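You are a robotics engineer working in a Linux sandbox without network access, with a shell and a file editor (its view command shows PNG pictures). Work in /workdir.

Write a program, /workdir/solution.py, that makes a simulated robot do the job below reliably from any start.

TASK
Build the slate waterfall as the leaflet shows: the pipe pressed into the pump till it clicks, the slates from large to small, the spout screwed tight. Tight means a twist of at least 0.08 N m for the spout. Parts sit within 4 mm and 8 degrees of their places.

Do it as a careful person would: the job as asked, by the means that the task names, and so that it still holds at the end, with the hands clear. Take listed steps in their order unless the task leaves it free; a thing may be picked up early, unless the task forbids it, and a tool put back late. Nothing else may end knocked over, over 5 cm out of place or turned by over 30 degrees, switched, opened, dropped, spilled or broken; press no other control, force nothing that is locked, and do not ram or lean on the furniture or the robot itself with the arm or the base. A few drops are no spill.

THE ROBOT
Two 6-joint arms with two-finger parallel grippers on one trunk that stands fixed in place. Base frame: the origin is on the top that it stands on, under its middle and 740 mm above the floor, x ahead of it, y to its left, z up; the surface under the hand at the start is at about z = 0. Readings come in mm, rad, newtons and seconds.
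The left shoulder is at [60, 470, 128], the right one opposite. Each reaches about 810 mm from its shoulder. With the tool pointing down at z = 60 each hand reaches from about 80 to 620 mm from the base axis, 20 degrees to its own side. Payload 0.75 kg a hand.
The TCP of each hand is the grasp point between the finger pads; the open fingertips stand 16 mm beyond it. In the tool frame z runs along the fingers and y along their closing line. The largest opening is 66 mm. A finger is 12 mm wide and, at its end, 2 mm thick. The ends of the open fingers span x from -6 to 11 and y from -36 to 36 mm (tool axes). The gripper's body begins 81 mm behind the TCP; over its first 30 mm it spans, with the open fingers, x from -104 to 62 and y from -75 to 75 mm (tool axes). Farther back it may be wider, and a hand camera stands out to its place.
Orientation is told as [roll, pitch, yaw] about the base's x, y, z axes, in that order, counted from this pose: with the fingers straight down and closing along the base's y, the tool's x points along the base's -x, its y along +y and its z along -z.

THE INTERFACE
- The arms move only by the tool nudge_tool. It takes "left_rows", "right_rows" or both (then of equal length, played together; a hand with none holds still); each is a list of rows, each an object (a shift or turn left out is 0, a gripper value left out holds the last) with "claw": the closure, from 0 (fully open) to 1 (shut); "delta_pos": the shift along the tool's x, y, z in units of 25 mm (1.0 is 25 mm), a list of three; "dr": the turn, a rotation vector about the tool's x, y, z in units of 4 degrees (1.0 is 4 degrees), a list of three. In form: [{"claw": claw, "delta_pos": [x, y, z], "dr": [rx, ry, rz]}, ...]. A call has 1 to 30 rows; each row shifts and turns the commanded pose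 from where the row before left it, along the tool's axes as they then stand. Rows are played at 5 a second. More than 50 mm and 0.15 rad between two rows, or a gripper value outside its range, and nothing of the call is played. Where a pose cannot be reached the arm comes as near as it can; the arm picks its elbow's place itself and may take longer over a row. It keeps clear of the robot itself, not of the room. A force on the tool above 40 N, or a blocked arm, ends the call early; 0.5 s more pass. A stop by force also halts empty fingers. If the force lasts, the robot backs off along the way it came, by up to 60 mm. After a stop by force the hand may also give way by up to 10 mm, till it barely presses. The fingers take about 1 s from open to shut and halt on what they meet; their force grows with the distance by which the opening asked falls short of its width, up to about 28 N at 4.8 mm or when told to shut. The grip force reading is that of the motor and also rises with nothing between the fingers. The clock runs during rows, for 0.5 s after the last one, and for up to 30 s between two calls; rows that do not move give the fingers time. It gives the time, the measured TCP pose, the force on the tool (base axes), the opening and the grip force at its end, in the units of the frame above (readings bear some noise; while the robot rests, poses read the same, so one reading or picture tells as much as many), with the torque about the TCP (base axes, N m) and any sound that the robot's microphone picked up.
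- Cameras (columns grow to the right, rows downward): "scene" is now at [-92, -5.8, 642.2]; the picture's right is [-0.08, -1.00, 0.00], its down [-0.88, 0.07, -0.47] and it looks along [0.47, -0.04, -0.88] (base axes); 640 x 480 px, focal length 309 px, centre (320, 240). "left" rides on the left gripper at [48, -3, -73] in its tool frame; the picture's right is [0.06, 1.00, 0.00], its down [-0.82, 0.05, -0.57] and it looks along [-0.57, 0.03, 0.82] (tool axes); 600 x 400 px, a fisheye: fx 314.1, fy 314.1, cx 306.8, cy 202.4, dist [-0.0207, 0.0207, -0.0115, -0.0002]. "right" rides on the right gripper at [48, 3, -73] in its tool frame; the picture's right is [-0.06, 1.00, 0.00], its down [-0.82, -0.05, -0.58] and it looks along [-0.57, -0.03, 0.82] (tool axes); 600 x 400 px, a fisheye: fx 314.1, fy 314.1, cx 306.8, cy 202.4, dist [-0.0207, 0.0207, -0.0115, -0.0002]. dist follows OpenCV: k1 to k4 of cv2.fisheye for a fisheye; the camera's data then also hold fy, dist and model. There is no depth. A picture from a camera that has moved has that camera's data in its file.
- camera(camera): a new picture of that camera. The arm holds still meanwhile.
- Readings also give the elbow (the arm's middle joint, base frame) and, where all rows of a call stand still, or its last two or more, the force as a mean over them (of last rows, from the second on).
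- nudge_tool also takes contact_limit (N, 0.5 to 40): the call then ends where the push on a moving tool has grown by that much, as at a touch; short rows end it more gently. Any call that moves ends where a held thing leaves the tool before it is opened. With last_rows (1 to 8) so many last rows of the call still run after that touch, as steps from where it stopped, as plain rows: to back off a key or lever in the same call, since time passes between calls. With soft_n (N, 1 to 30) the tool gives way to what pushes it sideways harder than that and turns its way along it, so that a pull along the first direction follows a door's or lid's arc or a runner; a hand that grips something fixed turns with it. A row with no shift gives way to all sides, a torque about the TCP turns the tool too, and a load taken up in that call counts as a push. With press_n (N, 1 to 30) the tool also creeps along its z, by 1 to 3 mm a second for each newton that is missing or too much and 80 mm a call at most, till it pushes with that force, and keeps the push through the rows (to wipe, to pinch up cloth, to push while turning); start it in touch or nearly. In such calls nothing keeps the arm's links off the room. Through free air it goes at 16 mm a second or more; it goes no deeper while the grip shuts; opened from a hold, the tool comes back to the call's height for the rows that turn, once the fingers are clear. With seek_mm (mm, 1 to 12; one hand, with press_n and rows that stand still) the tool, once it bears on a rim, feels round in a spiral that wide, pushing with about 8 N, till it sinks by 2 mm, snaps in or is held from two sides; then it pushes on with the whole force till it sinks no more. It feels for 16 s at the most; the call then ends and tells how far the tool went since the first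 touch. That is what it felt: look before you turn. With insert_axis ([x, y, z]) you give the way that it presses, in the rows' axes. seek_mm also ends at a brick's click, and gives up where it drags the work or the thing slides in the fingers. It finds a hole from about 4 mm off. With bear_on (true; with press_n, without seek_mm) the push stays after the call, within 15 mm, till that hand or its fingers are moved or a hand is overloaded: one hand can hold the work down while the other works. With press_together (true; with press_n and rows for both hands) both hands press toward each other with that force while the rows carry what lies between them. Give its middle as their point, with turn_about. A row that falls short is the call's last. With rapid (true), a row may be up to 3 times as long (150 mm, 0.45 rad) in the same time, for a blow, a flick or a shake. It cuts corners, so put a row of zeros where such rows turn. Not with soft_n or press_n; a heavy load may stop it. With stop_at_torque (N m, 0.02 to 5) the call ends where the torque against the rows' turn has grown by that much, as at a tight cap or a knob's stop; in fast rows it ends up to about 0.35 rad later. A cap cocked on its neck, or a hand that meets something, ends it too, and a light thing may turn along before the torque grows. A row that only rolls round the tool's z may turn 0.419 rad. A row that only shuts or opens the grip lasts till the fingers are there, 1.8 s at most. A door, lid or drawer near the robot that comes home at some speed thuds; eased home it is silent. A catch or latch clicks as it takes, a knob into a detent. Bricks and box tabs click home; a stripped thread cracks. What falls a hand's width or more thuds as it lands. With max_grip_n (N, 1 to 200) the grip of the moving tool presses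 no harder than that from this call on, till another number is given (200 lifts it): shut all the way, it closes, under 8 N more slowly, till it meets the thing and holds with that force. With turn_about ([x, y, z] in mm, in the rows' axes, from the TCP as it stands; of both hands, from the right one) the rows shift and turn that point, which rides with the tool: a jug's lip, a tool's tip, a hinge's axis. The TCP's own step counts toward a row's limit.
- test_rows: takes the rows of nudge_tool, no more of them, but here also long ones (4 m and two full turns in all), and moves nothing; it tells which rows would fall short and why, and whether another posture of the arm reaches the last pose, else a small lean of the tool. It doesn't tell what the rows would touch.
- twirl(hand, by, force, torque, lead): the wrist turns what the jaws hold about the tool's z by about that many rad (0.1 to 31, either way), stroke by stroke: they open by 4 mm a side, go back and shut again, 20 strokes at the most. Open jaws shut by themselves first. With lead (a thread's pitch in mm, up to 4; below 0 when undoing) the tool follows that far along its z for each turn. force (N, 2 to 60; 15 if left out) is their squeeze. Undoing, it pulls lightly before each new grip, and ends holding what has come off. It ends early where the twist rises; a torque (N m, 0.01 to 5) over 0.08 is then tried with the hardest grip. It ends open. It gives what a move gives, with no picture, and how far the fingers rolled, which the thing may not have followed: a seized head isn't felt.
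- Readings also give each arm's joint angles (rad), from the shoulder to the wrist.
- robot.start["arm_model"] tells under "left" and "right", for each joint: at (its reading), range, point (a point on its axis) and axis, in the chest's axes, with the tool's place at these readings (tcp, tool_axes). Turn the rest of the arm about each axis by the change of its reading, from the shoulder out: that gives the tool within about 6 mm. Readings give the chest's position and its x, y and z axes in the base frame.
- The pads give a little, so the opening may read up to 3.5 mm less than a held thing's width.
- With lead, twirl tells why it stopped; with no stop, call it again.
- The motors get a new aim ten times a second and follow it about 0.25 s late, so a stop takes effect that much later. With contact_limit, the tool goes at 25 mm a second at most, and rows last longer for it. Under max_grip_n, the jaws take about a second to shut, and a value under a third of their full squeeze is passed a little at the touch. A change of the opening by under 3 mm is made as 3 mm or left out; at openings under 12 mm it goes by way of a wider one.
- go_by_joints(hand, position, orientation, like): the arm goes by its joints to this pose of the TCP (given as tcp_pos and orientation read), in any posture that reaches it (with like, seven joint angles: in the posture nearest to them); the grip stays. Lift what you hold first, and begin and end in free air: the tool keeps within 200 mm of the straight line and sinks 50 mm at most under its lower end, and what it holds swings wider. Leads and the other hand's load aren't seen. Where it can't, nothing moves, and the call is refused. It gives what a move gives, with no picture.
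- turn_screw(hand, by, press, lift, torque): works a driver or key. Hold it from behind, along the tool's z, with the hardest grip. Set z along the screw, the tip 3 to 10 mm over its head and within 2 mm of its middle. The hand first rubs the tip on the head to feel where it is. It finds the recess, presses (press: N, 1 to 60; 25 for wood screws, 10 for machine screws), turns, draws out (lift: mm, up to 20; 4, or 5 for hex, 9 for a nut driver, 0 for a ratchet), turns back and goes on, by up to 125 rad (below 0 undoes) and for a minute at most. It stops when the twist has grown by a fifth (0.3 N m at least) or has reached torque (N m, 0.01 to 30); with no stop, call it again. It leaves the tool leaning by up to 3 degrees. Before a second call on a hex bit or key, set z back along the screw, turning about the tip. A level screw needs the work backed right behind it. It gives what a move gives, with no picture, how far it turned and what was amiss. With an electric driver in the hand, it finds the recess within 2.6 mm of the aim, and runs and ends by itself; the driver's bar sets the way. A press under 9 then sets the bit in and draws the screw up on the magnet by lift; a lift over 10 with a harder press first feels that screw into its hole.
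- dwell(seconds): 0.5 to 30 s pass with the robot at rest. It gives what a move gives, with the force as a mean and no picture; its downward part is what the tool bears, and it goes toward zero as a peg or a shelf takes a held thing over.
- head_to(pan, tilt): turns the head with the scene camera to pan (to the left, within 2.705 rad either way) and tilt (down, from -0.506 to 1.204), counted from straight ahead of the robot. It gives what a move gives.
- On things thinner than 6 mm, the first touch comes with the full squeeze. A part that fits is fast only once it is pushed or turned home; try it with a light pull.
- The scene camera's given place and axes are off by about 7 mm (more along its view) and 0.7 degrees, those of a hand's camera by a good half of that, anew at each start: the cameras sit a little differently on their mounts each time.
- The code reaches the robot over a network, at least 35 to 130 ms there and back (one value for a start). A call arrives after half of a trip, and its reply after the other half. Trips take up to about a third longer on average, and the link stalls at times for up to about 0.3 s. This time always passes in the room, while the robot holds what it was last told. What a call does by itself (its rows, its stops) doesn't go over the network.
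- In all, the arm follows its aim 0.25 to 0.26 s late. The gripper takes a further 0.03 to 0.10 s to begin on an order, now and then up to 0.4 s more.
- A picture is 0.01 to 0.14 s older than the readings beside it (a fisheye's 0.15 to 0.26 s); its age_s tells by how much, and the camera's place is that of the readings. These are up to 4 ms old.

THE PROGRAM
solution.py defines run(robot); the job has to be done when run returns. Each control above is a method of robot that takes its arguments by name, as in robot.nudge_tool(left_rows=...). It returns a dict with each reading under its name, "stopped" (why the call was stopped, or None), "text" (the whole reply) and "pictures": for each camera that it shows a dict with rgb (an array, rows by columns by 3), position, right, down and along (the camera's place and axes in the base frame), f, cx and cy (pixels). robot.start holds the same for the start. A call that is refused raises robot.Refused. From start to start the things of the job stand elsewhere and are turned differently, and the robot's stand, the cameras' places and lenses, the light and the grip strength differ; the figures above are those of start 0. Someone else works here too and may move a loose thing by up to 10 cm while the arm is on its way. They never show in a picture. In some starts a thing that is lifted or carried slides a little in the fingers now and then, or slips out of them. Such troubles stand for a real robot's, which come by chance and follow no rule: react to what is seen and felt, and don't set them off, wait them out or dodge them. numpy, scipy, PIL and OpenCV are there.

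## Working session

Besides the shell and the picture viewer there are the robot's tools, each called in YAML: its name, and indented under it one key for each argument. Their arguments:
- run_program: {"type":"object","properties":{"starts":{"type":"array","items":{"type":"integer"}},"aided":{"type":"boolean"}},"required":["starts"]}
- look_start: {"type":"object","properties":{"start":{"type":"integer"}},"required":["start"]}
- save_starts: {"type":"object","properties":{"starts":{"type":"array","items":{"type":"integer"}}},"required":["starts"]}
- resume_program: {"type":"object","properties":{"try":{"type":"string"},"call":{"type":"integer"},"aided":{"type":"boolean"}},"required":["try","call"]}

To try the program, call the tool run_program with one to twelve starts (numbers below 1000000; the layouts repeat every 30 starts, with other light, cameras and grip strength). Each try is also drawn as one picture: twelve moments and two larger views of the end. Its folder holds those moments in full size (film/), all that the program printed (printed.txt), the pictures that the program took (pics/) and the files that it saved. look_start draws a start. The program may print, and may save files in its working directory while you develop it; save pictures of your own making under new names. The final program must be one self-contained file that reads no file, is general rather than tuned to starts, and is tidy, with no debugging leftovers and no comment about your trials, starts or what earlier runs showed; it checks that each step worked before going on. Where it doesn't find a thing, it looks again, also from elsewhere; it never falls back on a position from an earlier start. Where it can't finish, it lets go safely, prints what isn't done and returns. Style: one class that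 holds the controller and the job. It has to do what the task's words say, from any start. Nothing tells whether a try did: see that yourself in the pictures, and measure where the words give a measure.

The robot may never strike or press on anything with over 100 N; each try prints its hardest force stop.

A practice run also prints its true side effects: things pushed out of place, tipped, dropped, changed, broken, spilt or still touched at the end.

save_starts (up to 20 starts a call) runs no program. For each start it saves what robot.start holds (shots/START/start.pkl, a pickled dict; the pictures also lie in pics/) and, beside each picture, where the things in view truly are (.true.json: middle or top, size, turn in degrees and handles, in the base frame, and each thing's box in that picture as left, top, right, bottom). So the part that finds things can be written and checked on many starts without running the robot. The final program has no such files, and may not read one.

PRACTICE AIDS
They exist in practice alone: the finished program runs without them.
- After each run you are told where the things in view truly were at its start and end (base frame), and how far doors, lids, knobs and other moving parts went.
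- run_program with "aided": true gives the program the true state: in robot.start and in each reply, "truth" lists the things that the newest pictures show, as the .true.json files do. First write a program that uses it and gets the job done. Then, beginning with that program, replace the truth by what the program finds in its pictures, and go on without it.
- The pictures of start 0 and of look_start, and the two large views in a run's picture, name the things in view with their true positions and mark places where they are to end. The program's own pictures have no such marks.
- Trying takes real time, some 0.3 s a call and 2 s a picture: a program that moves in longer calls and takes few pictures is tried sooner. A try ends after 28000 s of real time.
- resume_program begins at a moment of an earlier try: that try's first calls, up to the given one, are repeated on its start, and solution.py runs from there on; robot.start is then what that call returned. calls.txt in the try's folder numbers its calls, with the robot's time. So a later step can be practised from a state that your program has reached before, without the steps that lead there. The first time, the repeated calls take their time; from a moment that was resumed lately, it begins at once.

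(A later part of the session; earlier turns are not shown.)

```bash
cd /workdir; cat src/f_space.py src/c_parts.py src/d_find.py
```

```text
# ---------------------------------------------------------------- free space
# The arms are rows of balls (x, y, z, radius); everything else is a box or a cylinder, rounded by some radius.

FINGER_BALLS = np.array([(-3.5, 1, 14, 2), (3.5, 1, 14, 2), (0, 2, 6, 6), (0, 4, -6, 8), (0, 7, -22, 12),
                         (0, 10, -42, 17), (0, 12, -62, 22)], float)
HAND_BALLS = np.array([(1, y, -102, 25) for y in (-54, -27, 0, 27, 54)] +
                      [(51, 0, -78, 16), (38, 0, -100, 14), (-30, 0, -107, 25), (-56, 0, -116, 26), (-80, 0, -125, 28), (-48, 0, -145, 22),
                       (0, 0, -145, 34), (0, 0, -195, 38)], float)


def make_box(pose, size, rounding=0.0, cylinder=False):
    """A box, or the cylinder within it, that stands on the origin of `pose`."""
    return Record(frame=inverse(pose @ upright(0, 0, size[2] / 2)), half=np.array(size) / 2 - rounding,
                  rounding=rounding, cylinder=cylinder)


def make_post(x, y, diameter, top, bottom=0.0, rounding=0.0):
    return make_box(upright(x, y, bottom), (diameter, diameter, top - bottom), rounding, True)


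def hand_balls(opening):
    finger = FINGER_BALLS + (0, opening / 2, 0, 0)
    return np.vstack([finger, finger * (1, -1, 1, 1), HAND_BALLS])


def arm_balls(hand, q, balls):
    """The balls of a whole arm (hand's `balls` first) for a stack of true joint vectors."""
    elbow, wrist, tcp, axes = chain(hand, np.atleast_2d(q))
    forearm = wrist[:, None] + (elbow - wrist)[:, None] * np.linspace(0.15, 1, 6)[:, None]
    centres = np.concatenate([tcp[:, None] + np.einsum("nij,kj->nki", axes, balls[:, :3]), forearm], 1)
    return centres, np.r_[balls[:, 3], [38] * 6]


def gaps(centres, radii, boxes):
    """For each ball, its distance from the nearest box."""
    least = np.full(centres.shape[:-1], 1e3)
    for box in boxes:
        local = np.abs(apply(box.frame, centres))
        if box.cylinder:
            local[..., 0], local[..., 1] = norm(local[..., :2]), 0
        beyond = local - box.half
        least = np.minimum(least, norm(np.maximum(beyond, 0)) + np.minimum(beyond.max(-1), 0) - box.rounding)
    return least - radii


def screened(eye, points, boxes):
    """For each point, whether a box stands between it and the eye."""
    hidden = np.zeros(len(points), bool)
    for box in boxes:
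        half = (box.half + 0.8 * box.rounding) * ((0.9, 0.9, 1) if box.cylinder else 1) - 0.5
        start, way = apply(box.frame, eye), (points - eye) @ box.frame[:3, :3].T + 1e-9
        near, far = np.sort([(-half - start) / way, (half - start) / way], axis=0)
        hidden |= np.maximum(near.max(1), 0) < np.minimum(far.min(1), 1)
    return hidden


def boxes_of(thing, in_stand=False):
    kind, pose, size = thing.kind, thing.pose, SHAPES[thing.kind].size
    if kind == "basin":
        return [make_box(pose @ upright(x, y), (length, width, 56)) for side in (-1, 1)
                for x, y, length, width in ((107.5 * side, 0, 5, 160), (0, 77.5 * side, 220, 5))]
    if kind == "deck":
        return [make_box(pose, (208, 148, 6)), make_box(pose, (28, 28, 21), cylinder=True)]
    if kind == "leaflet":
        return [make_box(pose @ make_pose(rotation=turn(1, math.radians(30))) @ upright(75, 0), (150, 428, 310))]
    stand = [make_post(*pose[:2, 3], 62, 30)] if kind == "stand" or kind == "pipe" and in_stand else []
    rounding = 0.2 * min(size) * (kind in ("cup", "spout", *SLATES))
    return stand if kind == "stand" else [make_box(pose, size, rounding, SHAPES[kind].round), *stand]


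def balls_of(kind, pose):
    """Points all over a part, as balls without a radius."""
    size = np.array(SHAPES[kind].size, float)
    steps = [np.linspace(0, side, int(side // 30) + 2) for side in size]
    points = np.stack(np.meshgrid(*steps), -1).reshape(-1, 3) - size * (0.5, 0.5, 0)
    return np.c_[apply(pose, points), np.zeros(len(points))]


FINGER_CORNERS = np.array([(-1, 0, 16), (8, 0, 16), (8, 2.5, 16), (-17, 3, -35), (29, 1, -52), (31, 28, -55),
                           (-22, 7, -81), (31, 40, -75)], float)
FIXTURES = [make_box(upright(0, 0), (96, 96, 50), 20), make_post(0, 0, 70, 90), make_post(-110, 0, 140, 720, 540),
            make_box(make_pose((0, 0, 65), turn(1, -0.23)), (46, 46, 560), 18),
            *(make_post(*SHOULDER[hand][:2], *size) for hand in HANDS for size in ((210, 10), (130, 150)))]
# The robot refuses to come this near to its own shoulders, give or take some 12 mm.
SHOULDER_GUARDS = [make_post(*SHOULDER[hand][:2], *size, -50) for hand in HANDS for size in ((230, 90), (110, 180))]


def wall_behind(leaflet_pose):
    return make_box(leaflet_pose @ upright(285, 0), (200, 3000, 1500))


def hide_robot(view, arms):
    """Marks what the robot itself hides in a view."""
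    hide(view, prism(circle(98, count=12), 0, 45), 1)
    cube = prism(rectangle(1.6, 1.6), -0.8, 0.8)
    for hand, arm in arms.items():
        hide(view, prism(circle(190, SHOULDER[hand][:2] - (12, 0), 8), 0, 15), 1)
        hide(view, prism(circle(120, SHOULDER[hand][:2], 8), 0, 100), 1)
        if hand != view.hand:
            q = arm.q + joint_errors(arm.q, arm.calibration)
            (centres,), radii = arm_balls(hand, q, hand_balls(arm.opening))
            hide(view, np.vstack([end + 30 * cube for end in (SHOULDER[hand], chain(hand, q)[0])]))
            for centre, radius in zip(centres, radii):
                hide(view, centre + (radius + 5) * cube)
# ---------------------------------------------------------------- the kit
# A part's frame has its origin under its middle and x along its length.

def level(outline, z):
    return np.c_[outline, np.broadcast_to(z, len(outline))]


def make_shape(size, colour, patch, edges, profile=(), middle=None, tint=None, matt=True, shade=(-2, 2), details=(),
               leafy=False, rough=0.0):
    """`colour` is the part's redness and blueness beside the table's, and `shade` the range of its brightness.
    `patch` holds points of that colour; the fringe round the part holds points that lack it.
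    `details` are edges that show only from close by."""
    outline = circle(size[0] + 16, count=12) if profile else loop(rectangle(size[0] + 14, size[1] + 14), 0)[::4, :2]
    return Record(size=size, colours=np.float32(colour).reshape(-1, 2), shade=shade, patch=patch, edges=np.vstack(edges),
                  fringe=level(outline, patch[:, 2].mean()), profile=profile, round=bool(profile), matt=matt,
                  middle=size[2] if middle is None else middle, tint=None if tint is None else np.array(tint),
                  details=details, leafy=leafy, rough=rough)


def frame_points(length, width, z):
    return loop(rectangle(length, width), z)[::3, :3]


def make_slate(length, width, colour):
    patch = level(np.vstack([oval(length * share, width * share)[::6] for share in (0.5, 0.8)]), 10)
    return make_shape((length, width, 10), colour, patch,
                      [loop(oval(length - 1.5, width - 1), 9.5, rough=0.8), hole(circle(13.6), 9.3)], shade=(-1.1, 0.6))


def make_pipe(lowest, middle, foot=(), rough=0.0):
    """The pipe as it shows above the height `lowest`."""
    joints = np.linspace(lowest, 146, 5)
    return make_shape((12, 12, 158), (0.23, -0.53), level(np.zeros((12, 2)), np.linspace(65, 150, 12)),
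                      [loop(circle(6.6), 157.8, rough=0.4), *foot], middle=middle, matt=False, rough=rough,
                      profile=[(5.85, low, 5.85, high) for low, high in zip(joints, joints[1:])] + [(3.8, 149, 3.8, 157)])


def make_spacer(*bore):
    patch = np.vstack([level(circle(19, count=8), z) for z in (8, 14)])
    return make_shape((24, 24, 14), [(0.36, -0.22), (0.24, -0.45)], patch,
                      [loop(circle(23.8), 14), *bore, loop(circle(24), 0, -1, rough=0.7)], [(12, 0, 12, 14)])


def make_leaflet():
    """Its origin is the middle of the sheet's foot; the sheet leans back toward x."""
    edges = loop(rectangle(303, 426) + (151.5, 0), 0, rough=2.5)
    edges[:, :12] = (edges[:, :12].reshape(-1, 4, 3) @ LEAFLET_TILT.T * [[1], [1], [1], [0]]).reshape(-1, 12)
    patch, fringe = ((frame_points(303 + extra, 426 + extra, 0) + (151.5, 0, 0)) @ LEAFLET_TILT.T for extra in (-14, 40))
    shape = make_shape((100, 100, 263), (-0.18, 0.23), patch, [edges], middle=0, shade=(0.25, 2))
    shape.fringe = fringe
    return shape


LEAFLET_TILT = turn(1, math.radians(-60))
LEAFLET_CORNERS = np.array([(x, y, z) for x, z in ((8, 15), (152, 263), (152, 0)) for y in (-215, 215)])
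SLATES = ("largest slate", "large slate", "middle slate", "small slate", "smallest slate")
SLATE_COLOURS = ((-0.26, 0.32), (-0.14, 0.34), (-0.28, 0.22), (-0.2, 0.26), (-0.24, 0.32))
CUP_HOLES = ((78, 46), (-78, -46))
DECK_DOTS = [(x, y) for x in range(-90, 91, 20) for y in range(-60, 61, 20)
             if norm(np.array([(0, 0), *CUP_HOLES]) - (x, y)).min() > 25]
SHAPES = {
    "leaflet": make_leaflet(),
    "basin": make_shape((220, 160, 56), (-0.7, 0.28), frame_points(205, 145, 50),
                        [box_edges(220, 160, 56), hole(rectangle(210, 150), 56)], tint=(-1, 0.6, 0.4)),
    "pump": make_shape((40, 32, 34), (-0.18, 0.23), frame_points(30, 22, 34),
                       [box_edges(40, 32, 34), hole(circle(13), 34)], shade=(-1.6, 0.3)),
    "jacket": make_shape((58, 50, 26), (-0.76, 0.6), frame_points(50, 42, 26),
                         [box_edges(58, 50, 26), hole(rectangle(42, 34), 26)]),
    "pipe": make_pipe(30, 12),
    "held pipe": make_pipe(3, 43, [loop(circle(11.7), 2, -1)] * 2, rough=0.5),
    "built pipe": make_pipe(18, 0),
    "stand": make_shape((44, 44, 30), (-0.16, 0.14), frame_points(32, 32, 30), [box_edges(44, 44, 30)],
                        matt=False),
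    "deck": make_shape((208, 148, 21), (-0.16, 0.14), np.vstack([frame_points(90, 70, 6), frame_points(192, 132, 6)]),
                       [loop(rectangle(208, 148), 6), loop(circle(27.2), 21.2), hole(circle(13.3), 21.4),
                        *(hole(circle(35, centre), 6) for centre in CUP_HOLES)], middle=6, shade=(-0.4, 0.9),
                       details=[hole(circle(4, dot), 6)[::3] for dot in DECK_DOTS]),
    "cup": make_shape((38, 38, 66), (-0.58, -0.8), level(np.vstack([circle(10, count=6), circle(22, count=12)]), 52),
                      [loop(circle(38), 38), hole(circle(34.5), 38), loop(circle(28), 0, -1, rough=0.5)],
                      [(14, 0, 17, 25), (19, 29, 19, 37)], middle=37, matt=False, leafy=True),
    "spacer": make_spacer(hole(circle(14.4), 14)),
    "held spacer": make_spacer(),
    "spout": make_shape((25, 25, 29), (0.14, -0.55), level(circle(16, count=12), 13),
                        [loop(circle(14), 29), hole(circle(7.5), 29), loop(circle(25), 11.5, rough=0.4),
                         loop(circle(25), 0, -1, rough=0.7)], [(12.5, 0, 12.5, 11.5)], middle=20, matt=False),
    **{name: make_slate(124 - 18 * rank, 56 - 4 * rank, SLATE_COLOURS[rank]) for rank, name in enumerate(SLATES)},
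}


KIT = {"pump": 1, "jacket": 1, "pipe": 1, "deck": 1, "cup": 2, "spacer": 4, "spout": 1,
       **{name: 1 for name in SLATES}}


def make_step(kind, z, entry, guide, xy=(0, 0), yaw=0, proud=0.0):
    """A part's place in the basin's frame, the height at which it meets its guide, and that guide.
    The hand lowers it to `rest`; it sinks, or is pressed or screwed down, for the last `proud` mm."""
    return Record(kind=kind, place=upright(*xy, z, math.radians(yaw)), entry=entry, guide=guide, rest=z + proud)


PIPE_FOOT = 26
PIPE_SHOULDER = PIPE_FOOT + 148
PIPE_TOP = PIPE_FOOT + 158
STEPS = [make_step("pump", 6, 12, "basin"), make_step("jacket", 12, 40, "pump"),
         make_step("pipe", PIPE_FOOT, 40, "pump", proud=1.2), make_step("deck", 46, PIPE_SHOULDER, "pipe"),
         *(make_step("cup", 23, 52, "deck", xy, proud=10) for xy in CUP_HOLES),
         *(step for rank, yaw in enumerate((0, 60, 120, 20)) for step in (
             make_step(SLATES[rank], 67 + 24 * rank, PIPE_SHOULDER, "pipe", yaw=yaw),
             make_step("spacer", 77 + 24 * rank, PIPE_SHOULDER, "pipe"))),
         make_step(SLATES[4], 163, PIPE_SHOULDER, "pipe", yaw=90), make_step("spout", 173, PIPE_TOP, "pipe", proud=7)]
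INTO_STAND = make_step("pipe", 5, 30, "stand")


def make_hold(tip, depth, ways, squeeze=200, leans=(24, 30, 38, 18, 10, 0, 46, -12, -24)):
    """How a part is gripped: the fingertips' height above its foot, how far up the pads it is held, the force,
    and the hand's leans. Each of the `ways` is the hand's heading (degrees from the part's length), the width
    between the fingers, and perhaps the x and y at which they grip, if not at the part's middle."""
    return Record(tip=tip, depth=depth, ways=ways, squeeze=squeeze, leans=leans)


HOLDS = {"pump": make_hold(14, 9, [(0, 32), (90, 40)]), "jacket": make_hold(7, 9, [(0, 50)], squeeze=9),
         "pipe": make_hold(31, 12, [(0, 12)], leans=(41,)),
         "stud": make_hold(150.5, 4, [(0, 8)], leans=(0, 10, 18, 26, 34, -12)),
         "deck": make_hold(9, 6, [(heading, 28) for heading in range(0, 180, 15)], leans=(41,)),
         "cup": make_hold(22, 10.5, [(0, 38)], squeeze=15), "spacer": make_hold(2.5, 6, [(0, 24)]),
         "spout": make_hold(1.5, 5, [(0, 25)]),
         **{name: make_hold(1.5, 4.5, [(0, SHAPES[name].size[1])]) for name in SLATES}}
# Holds that only do for moving a part out of a tight spot: the jacket by a wall, a slate askew or by its hole.
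ASKEW = ([(12, 60)], [(20, 59)], [(30, 59)], [(25, 52), (45, 58)], [(35, 46), (65, 51), (90, 52)])
MAKESHIFTS = {"jacket": make_hold(11, 9, [(0, 8, 0, 21), (0, 8, 0, -21), (90, 8, 25, 0), (90, 8, -25, 0)], squeeze=9),
              **{name: make_hold(1.5, 4.5, [(side * heading, width) for heading, width in ways for side in (1, -1)])
                 for name, ways in zip(SLATES, ASKEW)}}
HOOK = make_hold(6.3, 6, [(heading, 0) for heading in range(0, 180, 15)], leans=(38, 30, 46))


def make_grip(hold, lean, heading, width, x=0, y=0):
    """One way to hold a part; its pose is the tool's in the part's frame."""
    slant = math.radians(lean)
    axes = tool_axes(math.radians(heading), slant)
    height = hold.tip + hold.depth * math.cos(slant) + max(5.5 * math.sin(slant), -3.5 * math.sin(slant))
    return Record(pose=make_pose((x, y, height) - axes @ (2.5, 0, 16 - hold.depth), axes), lean=lean,
                  squeeze=hold.squeeze, width=width, cost=abs(lean - hold.leans[0]) / 40 + math.hypot(x, y) / 25)


def stances(kind, pose):
    """The poses in which a part looks the same."""
    count = 24 if SHAPES[kind].round else 2
    return [pose @ upright(0, 0, 0, 2 * math.pi * k / count) for k in range(count)]


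def nearest_stance(kind, pose, like):
    return min(stances(kind, pose), key=lambda stance: abs(wrap(yaw_of(stance) - yaw_of(like))))


# ---------------------------------------------------------------- finding parts on the table

TABLE = np.array([(-20.0, -660.0), (700.0, 780.0)])


def table_grid(spacing, corners=TABLE):
    steps = [np.arange(low, high, spacing) for low, high in np.transpose(corners)]
    return level(np.stack(np.meshgrid(*steps), -1).reshape(-1, 2), 0)


def beside_table(view):
    """The picture's tones less those of the bare table."""
    uv = pixels(view, table_grid(8, [(-40, -600), (650, 650)]))
    seen = sample(view.tones, uv)[sample(view.free, uv) > 0.99]
    tan = seen[(seen[:, 1] > 0.05) & (seen[:, 2] < -0.03)]
    return view.tones - (np.median(tan, 0) if len(tan) > 20 else (4.8, 0.2, -0.3)).astype(np.float32)


def likeness(contrast, shape):
    """For each pixel, how well (0 to 1) it has the shape's colour."""
    best = np.zeros(contrast.shape[:2], np.float32)
    for colour in shape.colours:
        strength = float(norm(colour))
        along = contrast[..., 1:] @ colour / strength ** 2
        across = contrast[..., 1:] @ (colour[::-1] * np.float32([1, -1])) / strength
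        hue = np.exp(-(across / (0.04 + 0.22 * strength * np.clip(along, 0.5, 1.5))) ** 2)
        best = np.maximum(best, np.clip(np.minimum(2 * along - 0.4, 5 - 2 * along), 0, 1) * hue)
    return best * ((contrast[..., 0] > shape.shade[0]) & (contrast[..., 0] < shape.shade[1]))


def colour_share(view, alike, points):
    """The mean likeness over the unhidden points (the last axis but one); little in view counts against it."""
    uv = pixels(view, points)
    shown = sample(view.free, uv)
    return (sample(alike, uv) * shown).sum(-1) / np.maximum(shown.sum(-1), 0.5 * shown.shape[-1])


def slide_spread(shape, shift=4.0, swivel=0.08):
    return [shift, shift, 0, 0, 0, 0 if shape.round else swivel]


def detect(view, kind, corners=TABLE, most=8):
    """Places where a part of this kind may stand, each with a score of its colour and its edges."""
    shape, base = SHAPES[kind], upright(0, 0, 5 if kind == "pipe" else 0)
    alike = likeness(beside_table(view), shape)
    spacing = np.clip(shape.size[1] / 5, 4, 16)
    grid = table_grid(spacing, corners)
    grid = grid[sample(cv2.dilate(blur(alike * view.free, 1), np.ones((9, 9))),
                       pixels(view, grid + shape.patch[0] * (1 if kind == "leaflet" else UP))) > 0.15]
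    yaws = [0] if shape.round else np.radians([-8, 0, 8] if kind == "leaflet" else np.arange(0, 180, 15))
    response = np.array([colour_share(view, alike, grid[:, None] + apply(upright(0, 0, 0, yaw), shape.patch)) -
                         colour_share(view, alike, grid[:, None] + apply(upright(0, 0, 0, yaw), shape.fringe)) * 0.6
                         for yaw in yaws])
    best, found = response.max(0, initial=0), []
    while len(found) < most and best.max(initial=0) > 0.2:
        at = best.argmax()
        best[norm(grid - grid[at]) < max(0.6 * shape.size[1], 20)] = 0
        pose = upright(*grid[at], yaws[response[:, at].argmax()]) @ base
        found.append(locate(view, kind, pose, 6 + 1.5 * spacing, 12, alike))
    return sorted(found, key=lambda thing: -thing.score)


def locate(view, kind, pose, reach, swivel, alike, screens=()):
    """The best fit of a part within `reach` mm and `swivel` degrees of a pose, with its score.
    Of the pipe, the stand is looked for first, and then the lean that the pipe has in it."""
    shape, backing = SHAPES[kind], 1.0
    if kind == "pipe":
        stand = locate(view, "stand", upright(*pose[:2, 3]), reach + 16, 44, likeness(beside_table(view), SHAPES["stand"]))
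        pose, backing = upright(*stand.pose[:2, 3], 5), 0.4 + 0.6 * stand.support
        result, leaning = (fit([view], shape, start, [0.8, 0.8, 0, 0.01, 0.01, 0], screens=screens)
                           for start in (pose, search(view, shape, pose, 11, alike=alike, motion="lean")))
        result = leaning if leaning.support > result.support + 0.1 else result
    else:
        turns = (0,) if shape.round else np.radians(np.arange(-swivel, swivel + 1, 4))
        result = fit([view], shape, search(view, shape, pose, reach, turns, alike), slide_spread(shape), screens=screens)
    return Record(kind=kind, pose=result.pose, support=result.support, score=backing * rate(view, kind, result, alike))


def rate(view, kind, result, alike):
    """How well (0 to 1) a fitted part agrees with the picture in edges and colour."""
    shape = SHAPES[kind]
    colour = colour_share(view, alike, apply(result.pose, shape.patch))
    colour -= 0.5 * colour_share(view, alike, apply(result.pose, shape.fringe))
    edges = result.support * min(1, 0.5 + result.seen * 0.7) * (1.2 if shape.leafy and view.hand else 1)
    return edges * np.clip((0.6 if view.hand else 0.35) + colour, 0, 1)


def gather(views, kind, corners=TABLE):
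    """Candidates from several views, each scored by all of the views that show its place."""
    found = [(view, hint) for view in views for hint in detect(view, kind, corners)]
    hints = []
    for _, hint in sorted(found, key=lambda pair: -pair[1].score):
        if all(apart(hint, other) > 20 for other in hints):
            scores = [max([other.score for source, other in found if source is view and apart(hint, other) <= 20],
                          default=0.2) for view in views if sample(view.free, pixels(view, hint.pose[:3, 3])) > 0.99]
            hints.append(Record(kind=kind, pose=hint.pose, score=(hint.score + np.mean(scores or [0.2])) / 2))
    return hints


def apart(thing, other):
    return norm(thing.pose[:2, 3] - other.pose[:2, 3])


def overlap(thing, other):
    """Whether the middle of one thing lies within, or right at, the other."""
    return any((np.abs(apply(inverse(a.pose), b.pose[:3, 3])[:2]) < np.array(SHAPES[a.kind].size[:2]) / 2 + 5).all()
               for a, b in ((thing, other), (other, thing)))


def clutter(view):
    """For each pixel, how unlike (0 to 1) the bare table it is, in the light or in a shadow."""
    contrast = beside_table(view)
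    tinted = np.hypot(contrast[..., 1], contrast[..., 2]) / 0.1 - 1
    return np.clip(np.maximum(tinted, np.abs(contrast[..., 0] + 0.2) / 0.2 - 2.5), 0, 1) * view.free
```

```bash
cd /workdir; cat dev/hook.py; cat st lg; ls runs | tail -12
```

```text
# ======== development hook (not part of the solution)
import pickle, traceback, time, functools
np.set_printoptions(precision=1, suppress=True, linewidth=200)
LOG = Record(steps=[], fits=[], views=[], job=None, t=0, truth={}, depth=0, pics=0, calls=0, images={})
def pp(P): return "(%.1f %.1f %.1f y%.1f t%.1f)" % (*P[:3, 3], math.degrees(yaw_of(P)), math.degrees(tilt_of(P)))
LINES = []
def say(*a): LINES.append(" ".join(map(str, ("%4.0f" % LOG.t, *a))))
class Spy:
    def __init__(s, r): s.r = r; s.start = r.start; s.Refused = r.Refused
    def __getattr__(s, n):
        def f(**k):
            LOG.calls += 1
            try: r = getattr(s.r, n)(**k)
            except s.r.Refused as e: say("REFUSED", n, e); raise
            LOG.t = r.get("time_s", LOG.t)
            if n == "camera": LOG.pics += 1; LOG.last = r["pictures"][k["camera"]]; LOG.truth = r.get("truth", [])
            extra = [l for l in r["text"].splitlines() if l and not l.startswith(("time_s", "left_", "right_", "chest", "head pan", "Picture", "picture", "left joints", "right joints", "stopped in"))]
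            if n == "test_rows": LOG.tests = getattr(LOG, "tests", 0) + 1; LOG.calls -= 0
            elif r.get("stopped") or "press_n" in k or any(w in r["text"] for w in ("heard", "short")): say("REPLY", n, r.get("stopped"), extra)
            return r
        return f
_mv = make_view
def make_view(p):
    v = _mv(p); v.index = LOG.pics; LOG.images[v.index] = cv2.imencode('.jpg', np.asarray(p['rgb']), [1, 97, cv2.IMWRITE_JPEG_SAMPLING_FACTOR, cv2.IMWRITE_JPEG_SAMPLING_FACTOR_444])[1]; return v
_fit = fit
NAMES = {id(s): k for k, s in SHAPES.items()}
def fit(views, shape, pose, *a, **k):
    r = _fit(views, shape, pose, *a, **k)
    import sys
    who = sys._getframe(1).f_code.co_name
    if who in ("<genexpr>", "best_fit", "locate"):
        fr = sys._getframe(1)
        while fr.f_code.co_name in ("<genexpr>", "best_fit", "locate", "<listcomp>"): fr = fr.f_back
        who = fr.f_code.co_name
    if who not in ("detect", "stand_support") and (who != "sight_basin" or r.support > 0.75):
        LOG.fits.append(dict(who=who, kind=NAMES.get(id(shape), "?"), t=LOG.t, pose=r.pose, start=pose, support=r.support, seen=r.seen, tools={h: LOG.job.tool(h) for h in HANDS}, args=(a, k),
                             views=[(v.index, v.hand, v.pose.copy(), v.lens, m.uv.astype(np.float32), m.agree.astype(np.float16), np.packbits(v.free > 0.5)) for v, m in zip(views, r.matches)]))
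        r.n = len(LOG.fits) - 1
        if who in ("check_guide",) or who in VERBOSE:
            d = inverse(pose) @ r.pose
            say("fit#%d" % (len(LOG.fits) - 1), who, NAMES.get(id(shape)), "sup %.2f seen %.2f n%d" % (r.support, r.seen, len(r.matches[-1].agree)), "moved", d[:3, 3], np.degrees(to_rotvec(d[:3, :3])),
                *(["rel", pp(inverse(LOG.job.basin.pose) @ r.pose)] if who == "measure" else []))
    return r
VERBOSE = ()
def trace(name, before=None, after=None):
    f = getattr(Builder, name)
    def g(self, *a, **k):
        LOG.job = self
        if before: say(name, before(self, *a, **k))
        LOG.depth += 1
        try: r = f(self, *a, **k)
        except RuntimeError as e:
            if not getattr(e, "told", 0): e.told = 1; say("TROUBLE in", name, e)
            raise
        finally: LOG.depth -= 1
        if after: say(name, "->", after(self, r, *a, **k))
        return r
    setattr(Builder, name, g)
def tr(thing):
    T = [t for t in LOG.truth if norm(thing.pose[:2, 3] - t["centre"][:2]) < 20]
    return "".join(" true %s %s y%.0f" % (t["name"], t["centre"], t["yaw"]) for t in T[:1])
def flush_later(s, r, *a): return flush(s, None)
def plan_text(s, p, *a, **k): return p and "%s lean %d w %d cost %.1f from %s to %s" % (p.hand, p.grip.lean, p.grip.width, p.cost, pp(p.start), p.end is not None and pp(p.end))
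trace("survey", None, lambda s, r: "leaflets " + str([l.pose[:2, 3] for l in s.leaflets]) + " " + " ".join("%s(%.0f,%.0f)%.2f" % (t.kind.split()[0], *t.pose[:2, 3], t.score) for t in s.loose))
trace("confirm", None, lambda s, r, h, t: "%s %s %s %s %.2f #%d" % (r, h, t.kind, pp(t.pose), t.score, len(LOG.fits) - 1) + tr(t))
trace("inspect", None, lambda s, r, h: h + " basin " + pp(s.basin.pose) + tr(s.basin))
def checkpoint(s, name):
    d = {k: v for k, v in s.__dict__.items() if k not in ("robot", "overview")}
    class P(pickle.Pickler):
        def persistent_id(_, o):
            if isinstance(o, Record) and hasattr(o, "tones"): return "view"
            if isinstance(o, Record) and hasattr(o, "entry"): return "step%d" % [id(x) for x in STEPS].index(id(o))
    with open("ck_%s_%d.pkl" % (name, LOG.calls), "wb") as f: P(f).dump(d)
def restore(robot, blob):
    import io, base64, zlib
    class U(pickle.Unpickler):
        def persistent_load(_, p): return None if p == "view" else STEPS[int(p[4:])]
    s = Builder.__new__(Builder); s.__dict__.update(U(io.BytesIO(zlib.decompress(base64.b64decode(blob)))).load()); s.robot = robot; s.overview = None; LOG.job = s
    return s
_comp = Builder.complete
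def complete(s, st):
    if LOG.t > TMAX: raise SystemError("too long")
    if not s.setbacks: checkpoint(s, "%02d" % [id(x) for x in STEPS].index(id(st)))
    say("install ======== " + st.kind); return _comp(s, st)
Builder.complete = complete
TMAX = 4500
_tight = Builder.tighten
def tighten(s, t):
    checkpoint(s, "tight"); return _tight(s, t)
Builder.tighten = tighten
_rec = Builder.recover
def recover(s):
    LOG.rec = getattr(LOG, "rec", 0) + (LOG.depth > 0 or bool(s.setbacks))
    if LOG.rec > MAXREC: raise SystemError("too many recoveries")
    return _rec(s)
MAXREC = 8
Builder.recover = recover
trace("plan_direct", None, None) ; trace("plan_relay", None, plan_text)
trace("pick", lambda s, t, p, *a: t.kind + " " + plan_text(s, p), lambda s, r, t, p, *a: "width %.1f" % s.arms[p.hand].opening)
trace("measure", None, lambda s, r, v, t: "%s seen %s #%d sup %.2f rel %s" % (t.kind, t.seen, LOG.best.n, LOG.best.support, pp(inverse(s.basin.pose) @ t.pose)))
trace("drag", lambda s, t, p: t.kind + " " + plan_text(s, p), flush_later); trace("complete"); trace("begin"); trace("plan_regrip", None, plan_text); trace("review", None, lambda s, r: r and "FAULT " + r); trace("tighten", None, lambda s, r, t: s.tight)
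trace("press_home", None, lambda s, r, h: s.clicked); trace("put_down", lambda s, h, p: pp(p)); trace("place", lambda s, h, st: h); trace("recover", lambda s: ""); trace("fetch")
_steer = Builder.steer
STEPLOG = []
def steer(s, h, pose, point=(0, 0, 0), *aa, **k):
    a = s.arms[h]; rec = dict(t=LOG.t, hand=h, aim0=a.aim.copy(), q0=a.q.copy(), wanted=s.joints_for(h, pose), held=a.held and a.held.kind, trim=a.trim.copy())
    r = _steer(s, h, pose, point, *aa, **k); rec.update(aim=a.aim.copy(), q=a.q.copy(), miss=r, force=a.force); LOG.steps.append(rec); STEPLOG.append("%.0f:%.1f,%.1f,%.1f|%.0f" % (apply(pose, point)[2], *r, s.arms[h].force[2])); return r
Builder.steer = steer
def flush(s, r, *a, **k):
    t = " ".join(STEPLOG if len(STEPLOG) < 14 else STEPLOG[2:9] + [".."] + STEPLOG[-5:]); STEPLOG.clear(); return ("CONTACT " if r else "") + t
trace("lower", None, flush); trace("ease_in", None, lambda s, r, h, *a: str(r) + pp(s.held_pose(h)))
trace("stroke", None, lambda s, r, *a: STEPLOG.clear() or " ".join("%.0f" % (100 * x) for x in r))
def _enter_text(s, r, *a):
    t = "%s after %d steps: " % (r, len(STEPLOG)) + " ".join(STEPLOG[-14:]); STEPLOG.clear(); return t
trace("enter", None, _enter_text)
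trace("insert", None, lambda s, r, h, st, g: "%s rel %s" % (r, pp(inverse(g) @ s.held_pose(h))))
def _hold_text(s, r, h, *a, **k):
    d = inverse(LOG.before) @ s.arms[h].held.pose
    return ("ASKEW " if s.arms[h].held.askew else "") + "#%d sup %.2f moved %s %s at %s w%.1f" % (len(LOG.fits) - 1, s.arms[h].held.support or 0, d[:3, 3], np.degrees(to_rotvec(d[:3, :3])), pp(s.held_pose(h)), s.arms[h].opening)
_ch = Builder.check_hold
def check_hold(s, h, *a, **k):
    LOG.before = s.arms[h].held.pose; return _ch(s, h, *a, **k)
Builder.check_hold = check_hold
trace("check_hold", None, _hold_text)
_bf = Builder.best_fit
def best_fit(s, *a):
    LOG.prev = getattr(LOG, "best", None); LOG.best = _bf(s, *a); return LOG.best
Builder.best_fit = best_fit
_sc = Builder.sight_closely
def sight_closely(s, v, t):
    p = t.pose
    try: _sc(s, v, t)
    finally:
        d = inverse(p) @ t.pose
        say("closely", t.kind, "joint #%d %.2f alone #%d %.2f" % (LOG.prev.n, LOG.prev.matches[-1].agree.mean(), LOG.best.n, LOG.best.support), "ALONE" if t.pose is LOG.best.pose else "", "moved", d[:3, 3], np.degrees(to_rotvec(d[:3, :3])))
Builder.sight_closely = sight_closely
_sf = Builder.sight_foot
def sight_foot(s, h, e):
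    p = s.arms[h].held.pose; _sf(s, h, e); d = inverse(p) @ s.arms[h].held.pose
    say("foot", flush(s, None), "excess %.1f #%d %.2f" % (e, LOG.best.n, LOG.best.support), "moved", d[:3, 3], np.degrees(to_rotvec(d[:3, :3])))
Builder.sight_foot = sight_foot
_so = Builder.set_opening
def set_opening(s, h, w, **k):
    if STEPLOG: say("steps", flush(s, None))
    return _so(s, h, w, **k)
Builder.set_opening = set_opening
_adjust = adjust
def adjust(S, c):
    r = _adjust(S, c); LOG.rms = r; return r
_cal = Builder.calibrate
def calibrate(s, h):
    had = bool(s.arms[h].sightings); _cal(s, h)
    if not had: say("calibrated", h, np.round(LOG.rms, 2).tolist(), np.degrees(s.arms[h].calibration[:6]), s.arms[h].calibration[6:9])
Builder.calibrate = calibrate
_run = run
def run(robot):
    t0 = time.process_time()
    try: _run(Spy(robot))
    except Exception as e: print(repr(e) if isinstance(e, (RuntimeError, SystemError)) else traceback.format_exc()[-700:])
    pickle.dump((LOG.fits, LOG.images), open("fits.pkl", "wb")); pickle.dump(LOG.steps, open("steps.pkl", "wb")); open("log.txt", "w").write("\n".join(LINES) + "\n"); print("rec", getattr(LOG, "rec", 0), "tests", getattr(LOG, "tests", 0), "END t=%.0f cpu=%.0f pics=%d" % (LOG.t, time.process_time() - t0, LOG.pics))
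#!/bin/bash
# st run...: short story of each run
for r in "$@"; do echo "## $(ls -d /workdir/runs/$r* | xargs basename) $(tail -2 /workdir/runs/$r*/printed.txt | tr '\n' ' ' | cut -c1-200)"
grep -E "TROUBLE|REPLY|REFUSED|SKIPPED|confirm -> False|insert -> False|ease_in|enter -> False|put_down|FAULT" /workdir/runs/$r*/log.txt | sed 's/; the commanded pose is now the measured one//; s/nudge_tool//' | cut -c1-${W:-170}
grep "install ==" /workdir/runs/$r*/log.txt | awk '{printf "%s:%s ", $4, $1}'; echo; done
#!/bin/bash
# lg run [pattern]
grep -E "${2:-.}" /workdir/runs/$1*/log.txt | cut -c1-${W:-330}
053_start154
053_start155
053_start159
053_start165
053_start179
054_start165
055_start151
055_start159
055_start160
055_start161
055_start162
055_start165
```

```bash
cd /workdir; awk '$1>=700 && $1<=860' runs/055_start159/log.txt | cut -c1-260; echo ------; awk '$1>=1470 && $1<=1600' runs/055_start159/log.txt | cut -c1-260; echo -----; awk '$1>=1650 && $1<=1780' runs/055_start161/log.txt | cut -c1-260
```

```text
 701 measure -> pipe seen True #390 sup 0.93 rel (-0.3 0.0 25.8 y-149.9 t0.1)
 701 measure -> deck seen True #405 sup 0.93 rel (-1.0 -0.4 45.3 y-0.1 t0.1)
 701 measure -> cup seen True #406 sup 0.70 rel (-78.4 -46.5 22.5 y149.9 t0.4)
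 701 inspect -> left basin (301.7 50.3 0.0 y153.3 t0.0) true waterfall basin [299.0, 54.0, 28.0] y-26
 701 review -> None
 701 install ======== largest slate
 717 confirm -> True right largest slate (304.3 -199.4 -0.0 y10.1 t0.0) 1.89 #414 true largest slate [301.0, -198.0, 5.0] y10
 717 plan_relay -> right lean 18 w 56 cost 4.8 from (304.3 -199.4 -0.0 y10.1 t0.0) to (125.0 -100.0 0.0 y45.0 t0.0)
 717 pick largest slate right lean 18 w 56 cost 4.8 from (304.3 -199.4 -0.0 y10.1 t0.0) to (125.0 -100.0 0.0 y45.0 t0.0)
 726 closely largest slate joint #415 0.98 alone #417 0.95  moved [-0.  -0.4  0.8] [ 0.   0.  -0.1]
 733 steps 49:-0.2,-0.4,-0.2|2 39:0.1,-0.1,-0.1|2 31:-0.1,-0.4,0.3|1 24:-0.5,-0.2,-0.8|2 18:0.4,1.7,0.2|1 13:-0.8,-0.2,-0.5|2 9:-0.1,0.5,-0.8|2
 738 REPLY nudge_tool stopped in row 6 (right hand): the held thing left the tool; the commanded pose is now the measured one []
 738 TROUBLE in pick the right arm was stopped: stopped in row 6 (right hand): the held thing left the tool; the commanded pose is now the measured one
 738 recover 
 742 install ======== largest slate
 748 confirm -> True right largest slate (303.7 -200.7 0.0 y8.5 t0.0) 1.88 #426 true largest slate [300.0, -199.0, 5.0] y9
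 748 plan_relay -> right lean 24 w 56 cost 5.2 from (303.7 -200.7 0.0 y8.5 t0.0) to (125.0 -100.0 0.0 y45.0 t0.0)
 748 pick largest slate right lean 24 w 56 cost 5.2 from (303.7 -200.7 0.0 y8.5 t0.0) to (125.0 -100.0 0.0 y45.0 t0.0)
 757 closely largest slate joint #427 0.95 alone #430 0.93  moved [ 0.1 -0.5  1.2] [ 0.   0.  -0.1]
 764 steps 50:-0.3,-0.1,0.0|3 40:-0.9,-0.5,-0.4|2 32:-0.6,-0.4,-0.5|2 25:-0.0,-0.1,0.2|3 19:-0.5,-0.8,-0.7|2 14:0.6,-1.0,-0.1|2 10:0.1,-0.5,-0.4|2
 771 check_hold -> #431 sup 0.90 moved [-0.3 -0.5 -0.4] [-0.1 -0.4  0.4] at (301.9 -203.3 97.1 y8.9 t0.4) w55.4
 771 pick -> width 55.4
 771 put_down (125.0 -100.0 0.0 y45.0 t0.0)
 777 check_hold -> #432 sup 0.90 moved [-0. -0. -0.] [ 0. -0.  0.] at (123.7 -100.1 98.9 y44.9 t0.3) w55.4
 784 lower -> CONTACT 20:0.3,-2.3,-1.7|-0 12:-0.1,-1.3,-1.3|0 6:-0.3,-0.5,-0.3|0 2:0.1,0.2,-0.4|2 -1:0.1,0.7,1.3|11 -4:1.0,1.8,4.0|16
 792 confirm -> True right largest slate (125.1 -97.3 0.0 y44.5 t0.0) 1.90 #437 true largest slate [122.0, -95.0, 5.0] y45
 811 confirm -> True left largest slate (123.1 -97.1 -0.0 y43.9 t0.0) 1.86 #442 true largest slate [122.0, -95.0, 5.0] y45
 811 pick largest slate left lean 38 w 56 cost 2.9 from (123.1 -97.1 -0.0 y-136.1 t0.0) to (302.0 50.1 67.0 y-26.7 t0.0)
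 819 closely largest slate joint #443 1.00 alone #445 0.97  moved [ 1.   0.3 -0.4] [0.  0.  0.2]
 826 steps 48:1.8,0.6,-1.5|2 38:0.5,0.9,-0.9|2 30:-0.5,0.9,-1.8|0 23:-0.0,0.0,-0.1|2 17:0.7,-0.6,0.1|2 12:-0.9,-0.2,0.5|2 8:0.5,0.6,-0.8|5
 833 check_hold -> #447 sup 0.80 moved [-0.8  0.6 -2.6] [ 1.6 -2.2  1.5] at (124.0 -94.8 94.5 y-134.9 t2.3) w55.4
 833 pick -> width 55.4
 833 place left
 842 check_hold -> #452 sup 0.89 moved [ 0.5 -0.9 -1.5] [-1.4  2.5 -1.4] at (301.5 50.5 202.2 y-28.1 t3.4) w55.4
 842 fit#453 check_guide basin sup 0.00 seen 0.00 n0 moved [0. 0. 0.] [0. 0. 0.]
 842 fit#454 check_guide pipe sup 0.00 seen 0.00 n0 moved [0. 0. 0.] [0. 0. 0.]
 846 lower -> 198:-2.6,0.3,-4.2|-1 192:-0.9,0.4,-1.6|-1 187:0.0,1.1,-1.5|-0 183:-0.2,-0.2,-1.6|1 180:-0.4,0.3,-1.6|0
 849 enter -> True after 3 steps: 179:0.2,0.5,-0.0|-1 176:-1.0,0.0,-2.2|1 172:0.5,-0.2,-1.9|-0
------
1473 measure -> pipe seen True #837 sup 0.83 rel (-0.3 -0.2 26.2 y-149.9 t1.3)
1473 measure -> deck seen True #842 sup 0.94 rel (-0.6 -1.2 45.0 y-0.0 t0.3)
1473 measure -> small slate seen True #843 sup 0.88 rel (0.4 -3.1 138.8 y-160.4 t1.3)
1473 inspect -> right basin (302.6 51.2 -0.0 y153.9 t0.0) true waterfall basin [299.0, 54.0, 28.0] y-26
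1473 pick spacer right lean 24 w 24 cost 1.9 from (223.4 -336.0 0.0 y120.0 t0.0) to (302.6 52.1 149.0 y63.3 t0.0)
1484 closely spacer joint #844 0.76 alone #847 0.74  moved [-0.5 -0.1  1. ] [0. 0. 0.]
1492 steps 50:-0.1,-0.4,-0.0|2 40:-0.2,-0.5,-1.0|2 32:0.1,0.0,-0.5|3 25:-0.5,-0.3,-0.5|2 19:-0.0,-0.3,-0.0|1 14:0.0,-0.1,-0.6|2 10:0.4,0.1,-0.1|2
1497 REPLY nudge_tool stopped in row 9 (right hand): the held thing left the tool; the commanded pose is now the measured one []
1497 TROUBLE in pick the right arm was stopped: stopped in row 9 (right hand): the held thing left the tool; the commanded pose is now the measured one
1497 recover 
1499 install ======== spacer
1507 confirm -> True right spacer (224.2 -338.6 0.0 y0.0 t0.0) 1.90 #849 true spacer [220.0, -336.0, 7.0] y173
1507 pick spacer right lean 30 w 24 cost 2.1 from (224.2 -338.6 0.0 y120.0 t0.0) to (303.5 54.0 149.0 y63.9 t0.0)
1529 closely spacer joint #850 0.73 alone #852 0.74  moved [-0.3  0.   0.8] [0. 0. 0.]
1536 steps 50:0.0,-0.8,-0.1|2 40:-0.3,-0.1,-0.3|3 32:0.3,-0.4,-0.6|2 25:0.5,-0.5,0.5|2 19:-0.0,-0.4,-0.4|2 14:0.4,-0.4,-0.5|1 10:-0.1,-0.6,-0.4|2
1543 check_hold -> #854 sup 0.90 moved [-0.  -0.7 -0.8] [ 0.4 -0.  -0. ] at (223.0 -339.3 98.7 y120.4 t0.6) w22.7
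1543 pick -> width 22.7
1543 place right
1550 check_hold -> #855 sup 0.90 moved [ 0.  0. -0.] [0. 0. 0.] at (303.2 55.1 207.5 y64.1 t0.3) w22.7
1550 fit#856 check_guide basin sup 0.93 seen 0.23 n42 moved [ 0.1 -0.2  0.1] [0.  0.  0.1]
1550 fit#857 check_guide pipe sup 0.85 seen 0.42 n45 moved [ 0.3 -0.2 -0. ] [0. 0. 0.]
1555 lower -> 198:-0.3,-0.7,-2.6|2 192:0.4,-0.1,-1.1|1 187:0.5,-0.1,-1.1|0 183:-0.5,-0.3,-1.1|2 180:0.6,-0.9,-1.8|0
1558 enter -> True after 4 steps: 179:-0.8,-0.8,0.5|-2 176:0.2,-0.1,-2.0|3 172:-0.1,-0.9,-0.4|1 170:-0.2,-0.7,-2.2|1
1562 lower -> CONTACT 162:0.6,-0.2,-0.9|1 157:0.3,-0.2,1.1|0 150:0.3,-0.1,0.0|2 147:0.7,0.8,1.6|4 144:0.8,1.7,4.7|8
1562 insert -> True rel (1.7 -0.0 -0.3 y-0.0 t0.5)
1580 measure -> pipe seen True #867 sup 0.70 rel (-0.4 -0.2 25.7 y-149.9 t1.2)
1580 measure -> deck seen True #882 sup 0.95 rel (-0.7 -1.0 45.1 y-0.0 t0.4)
1580 measure -> spacer seen True #883 sup 0.85 rel (0.5 -3.7 149.2 y-90.0 t0.8)
1580 inspect -> right basin (302.6 51.4 -0.0 y153.9 t0.0) true waterfall basin [299.0, 54.0, 28.0] y-26
1580 review -> None
1580 install ======== smallest slate
1598 confirm -> True left smallest slate (121.0 71.5 0.0 y97.4 t0.0) 1.81 #884 true smallest slate [119.0, 73.0, 5.0] y-81
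-----
1652 measure -> pipe seen True #819 sup 0.78 rel (-0.6 -0.5 26.4 y150.0 t1.1)
1652 measure -> deck seen True #834 sup 0.95 rel (0.3 -0.8 45.6 y-0.1 t0.6)
1652 measure -> spacer seen True #835 sup 0.91 rel (-0.3 -3.3 126.2 y-30.0 t0.9)
1652 inspect -> right basin (311.0 113.7 -0.0 y92.8 t0.0) true waterfall basin [310.0, 112.0, 28.0] y-87
1652 review -> None
1652 install ======== small slate
1659 confirm -> True right small slate (394.5 -421.0 0.0 y115.7 t0.0) 1.75 #838 true small slate [395.0, -421.0, 5.0] y-65
1659 pick small slate right lean 46 w 44 cost 3.2 from (394.5 -421.0 0.0 y115.7 t0.0) to (313.6 113.5 139.0 y112.8 t0.0)
1669 closely small slate joint #839 0.97 alone #841 0.96  moved [0.3 0.6 0.9] [ 0.   0.  -0.6]
1676 steps 50:0.4,0.5,-0.7|2 40:-0.1,0.0,-0.1|2 32:-0.5,0.0,0.6|2 25:0.5,0.3,-0.8|1 19:0.0,-0.5,-0.4|1 14:-0.4,-0.5,-0.4|1 10:0.4,-0.5,0.1|2
1680 REPLY nudge_tool stopped in row 6 (right hand): the held thing left the tool; the commanded pose is now the measured one []
1680 TROUBLE in pick the right arm was stopped: stopped in row 6 (right hand): the held thing left the tool; the commanded pose is now the measured one
1680 recover 
1684 install ======== small slate
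1693 confirm -> True right small slate (398.3 -420.0 0.0 y-64.1 t0.0) 1.85 #845 true small slate [399.0, -420.0, 5.0] y-62
1693 pick small slate right lean 46 w 44 cost 3.8 from (398.3 -420.0 0.0 y115.9 t0.0) to (313.6 113.5 139.0 y112.8 t0.0)
1702 closely small slate joint #846 0.93 alone #848 0.93  moved [-0.4 -0.4  0.9] [0.  0.  1.4]
1709 steps 50:1.2,-1.8,-0.9|2 40:-1.2,-0.5,0.1|1 32:0.2,-0.6,0.6|1 25:0.2,-0.8,-0.1|1 19:0.4,-0.8,0.1|3 14:0.6,-0.5,-0.0|1 10:0.2,-0.4,-0.3|3
1716 check_hold -> #850 sup 0.70 moved [-0.2  0.5 -1. ] [ 0.8  0.6 -1. ] at (396.7 -420.3 97.6 y116.8 t1.4) w43.2
1716 pick -> width 43.2
1716 place right
1726 check_hold -> #851 sup 0.70 moved [-0. -0. -0.] [ 0. -0.  0.] at (314.5 114.8 204.8 y112.9 t0.2) w43.2
1726 fit#852 check_guide basin sup 0.90 seen 0.08 n18 moved [ 0.3 -0.1  0.1] [0.  0.  0.1]
1726 fit#853 check_guide pipe sup 0.81 seen 0.29 n31 moved [-0.2  0.1  0.1] [0. 0. 0.]
1731 lower -> 198:0.6,-0.2,-6.5|1 192:0.4,0.1,-1.9|2 187:0.6,-0.4,-1.6|2 183:1.2,-0.5,-1.1|1 180:-0.2,-0.3,-1.5|2
1734 enter -> True after 4 steps: 179:-0.3,-0.3,-0.3|-2 176:0.2,0.3,3.3|0 172:-0.1,0.3,-0.7|0 170:1.4,-0.4,0.4|1
1739 lower -> CONTACT 162:0.1,0.6,3.8|1 157:-0.2,0.7,1.7|1 152:0.3,-0.7,-1.6|0 147:0.7,0.4,-1.9|2 140:0.7,0.6,4.7|1 137:0.5,1.5,3.5|1 134:0.4,2.0,6.1|9
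1739 insert -> True rel (1.7 -1.1 1.1 y-0.1 t1.1)
1755 measure -> pipe seen True #862 sup 0.78 rel (-0.6 -0.7 26.3 y150.0 t1.4)
1755 measure -> deck seen True #878 sup 0.88 rel (0.2 -0.8 45.8 y0.0 t0.6)
1755 measure -> small slate seen True #879 sup 0.80 rel (1.7 -3.4 139.7 y19.7 t0.8)
1755 inspect -> right basin (311.0 114.2 0.0 y92.8 t0.0) true waterfall basin [310.0, 112.0, 28.0] y-87
1755 review -> None
1755 install ======== spacer
1762 confirm -> True right spacer (222.4 -362.9 0.0 y0.0 t0.0) 1.83 #881 true spacer [222.0, -365.0, 7.0] y-172
1762 pick spacer right lean 38 w 24 cost 2.0 from (222.4 -362.9 0.0 y165.0 t0.0) to (314.3 115.2 149.0 y62.8 t0.0)
```

```bash
cd /workdir; ls runs/055_start159 | head -30; cat runs/055_start159/printed.txt | cut -c1-300 | tail -30; ls /workdir; ls /workdir/dev
```

```text
calls.txt
ck_00_53.pkl
ck_01_102.pkl
ck_02_166.pkl
ck_03_256.pkl
ck_04_326.pkl
ck_05_413.pkl
ck_06_475.pkl
ck_07_603.pkl
ck_08_676.pkl
ck_09_735.pkl
ck_10_797.pkl
ck_11_859.pkl
ck_12_913.pkl
ck_13_1009.pkl
ck_14_1253.pkl
ck_15_1307.pkl
ck_tight_1379.pkl
film
film.png
fits.pkl
log.txt
pics
printed.txt
solution.py
steps.pkl
The waterfall is built.
rec 3 tests 200 END t=2107 cpu=59 pics=165
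build.sh
dev
lg
mkexp
pics
runs
shots
solution.py
src
src_040
src_049
src_051
src_054
st
start0
view
base_explore.py
basinfits.pkl
cal1.pkl
cal2.pkl
cal3.pkl
collect.py
e1.py
e2.py
ed.py
exp1.py
exp10.py
exp11.py
exp12.py
exp2.py
exp3.py
exp4.py
exp5.py
exp6.py
exp7.py
exp8.py
exp9.py
exp_sc.py
fitm.py
fitm2.py
hf.py
holds.py
hook.py
kin.py
kin0.py
leaf.pkl
lib.py
lst.py
mc.py
mont.py
motion_test.py
oracle.py
ov.py
p1.txt
p2.txt
plan.py
plan2.py
pnpdeck.py
raw.py
rehold.py
sc.py
sc2.py
sc3.py
sc4.py
sc5.py
sc6.py
sc7.py
sc8.py
scan.py
shapes0.py
showlog.py
t.py
t1.py
t10.py
t11.py
t12.py
t13.py
t14.py
t15.py
t16.py
t17.py
t18.py
t19.py
t2.py
t20.py
t21.py
t22.py
t3.py
t30.py
t31.py
t32.py
t33.py
t34.py
t35.py
t36.py
t37.py
t4.py
t40.py
t41.py
t42.py
t5.py
t5b.py
t6.py
t7.py
t8.py
t9.py
views.pkl
```

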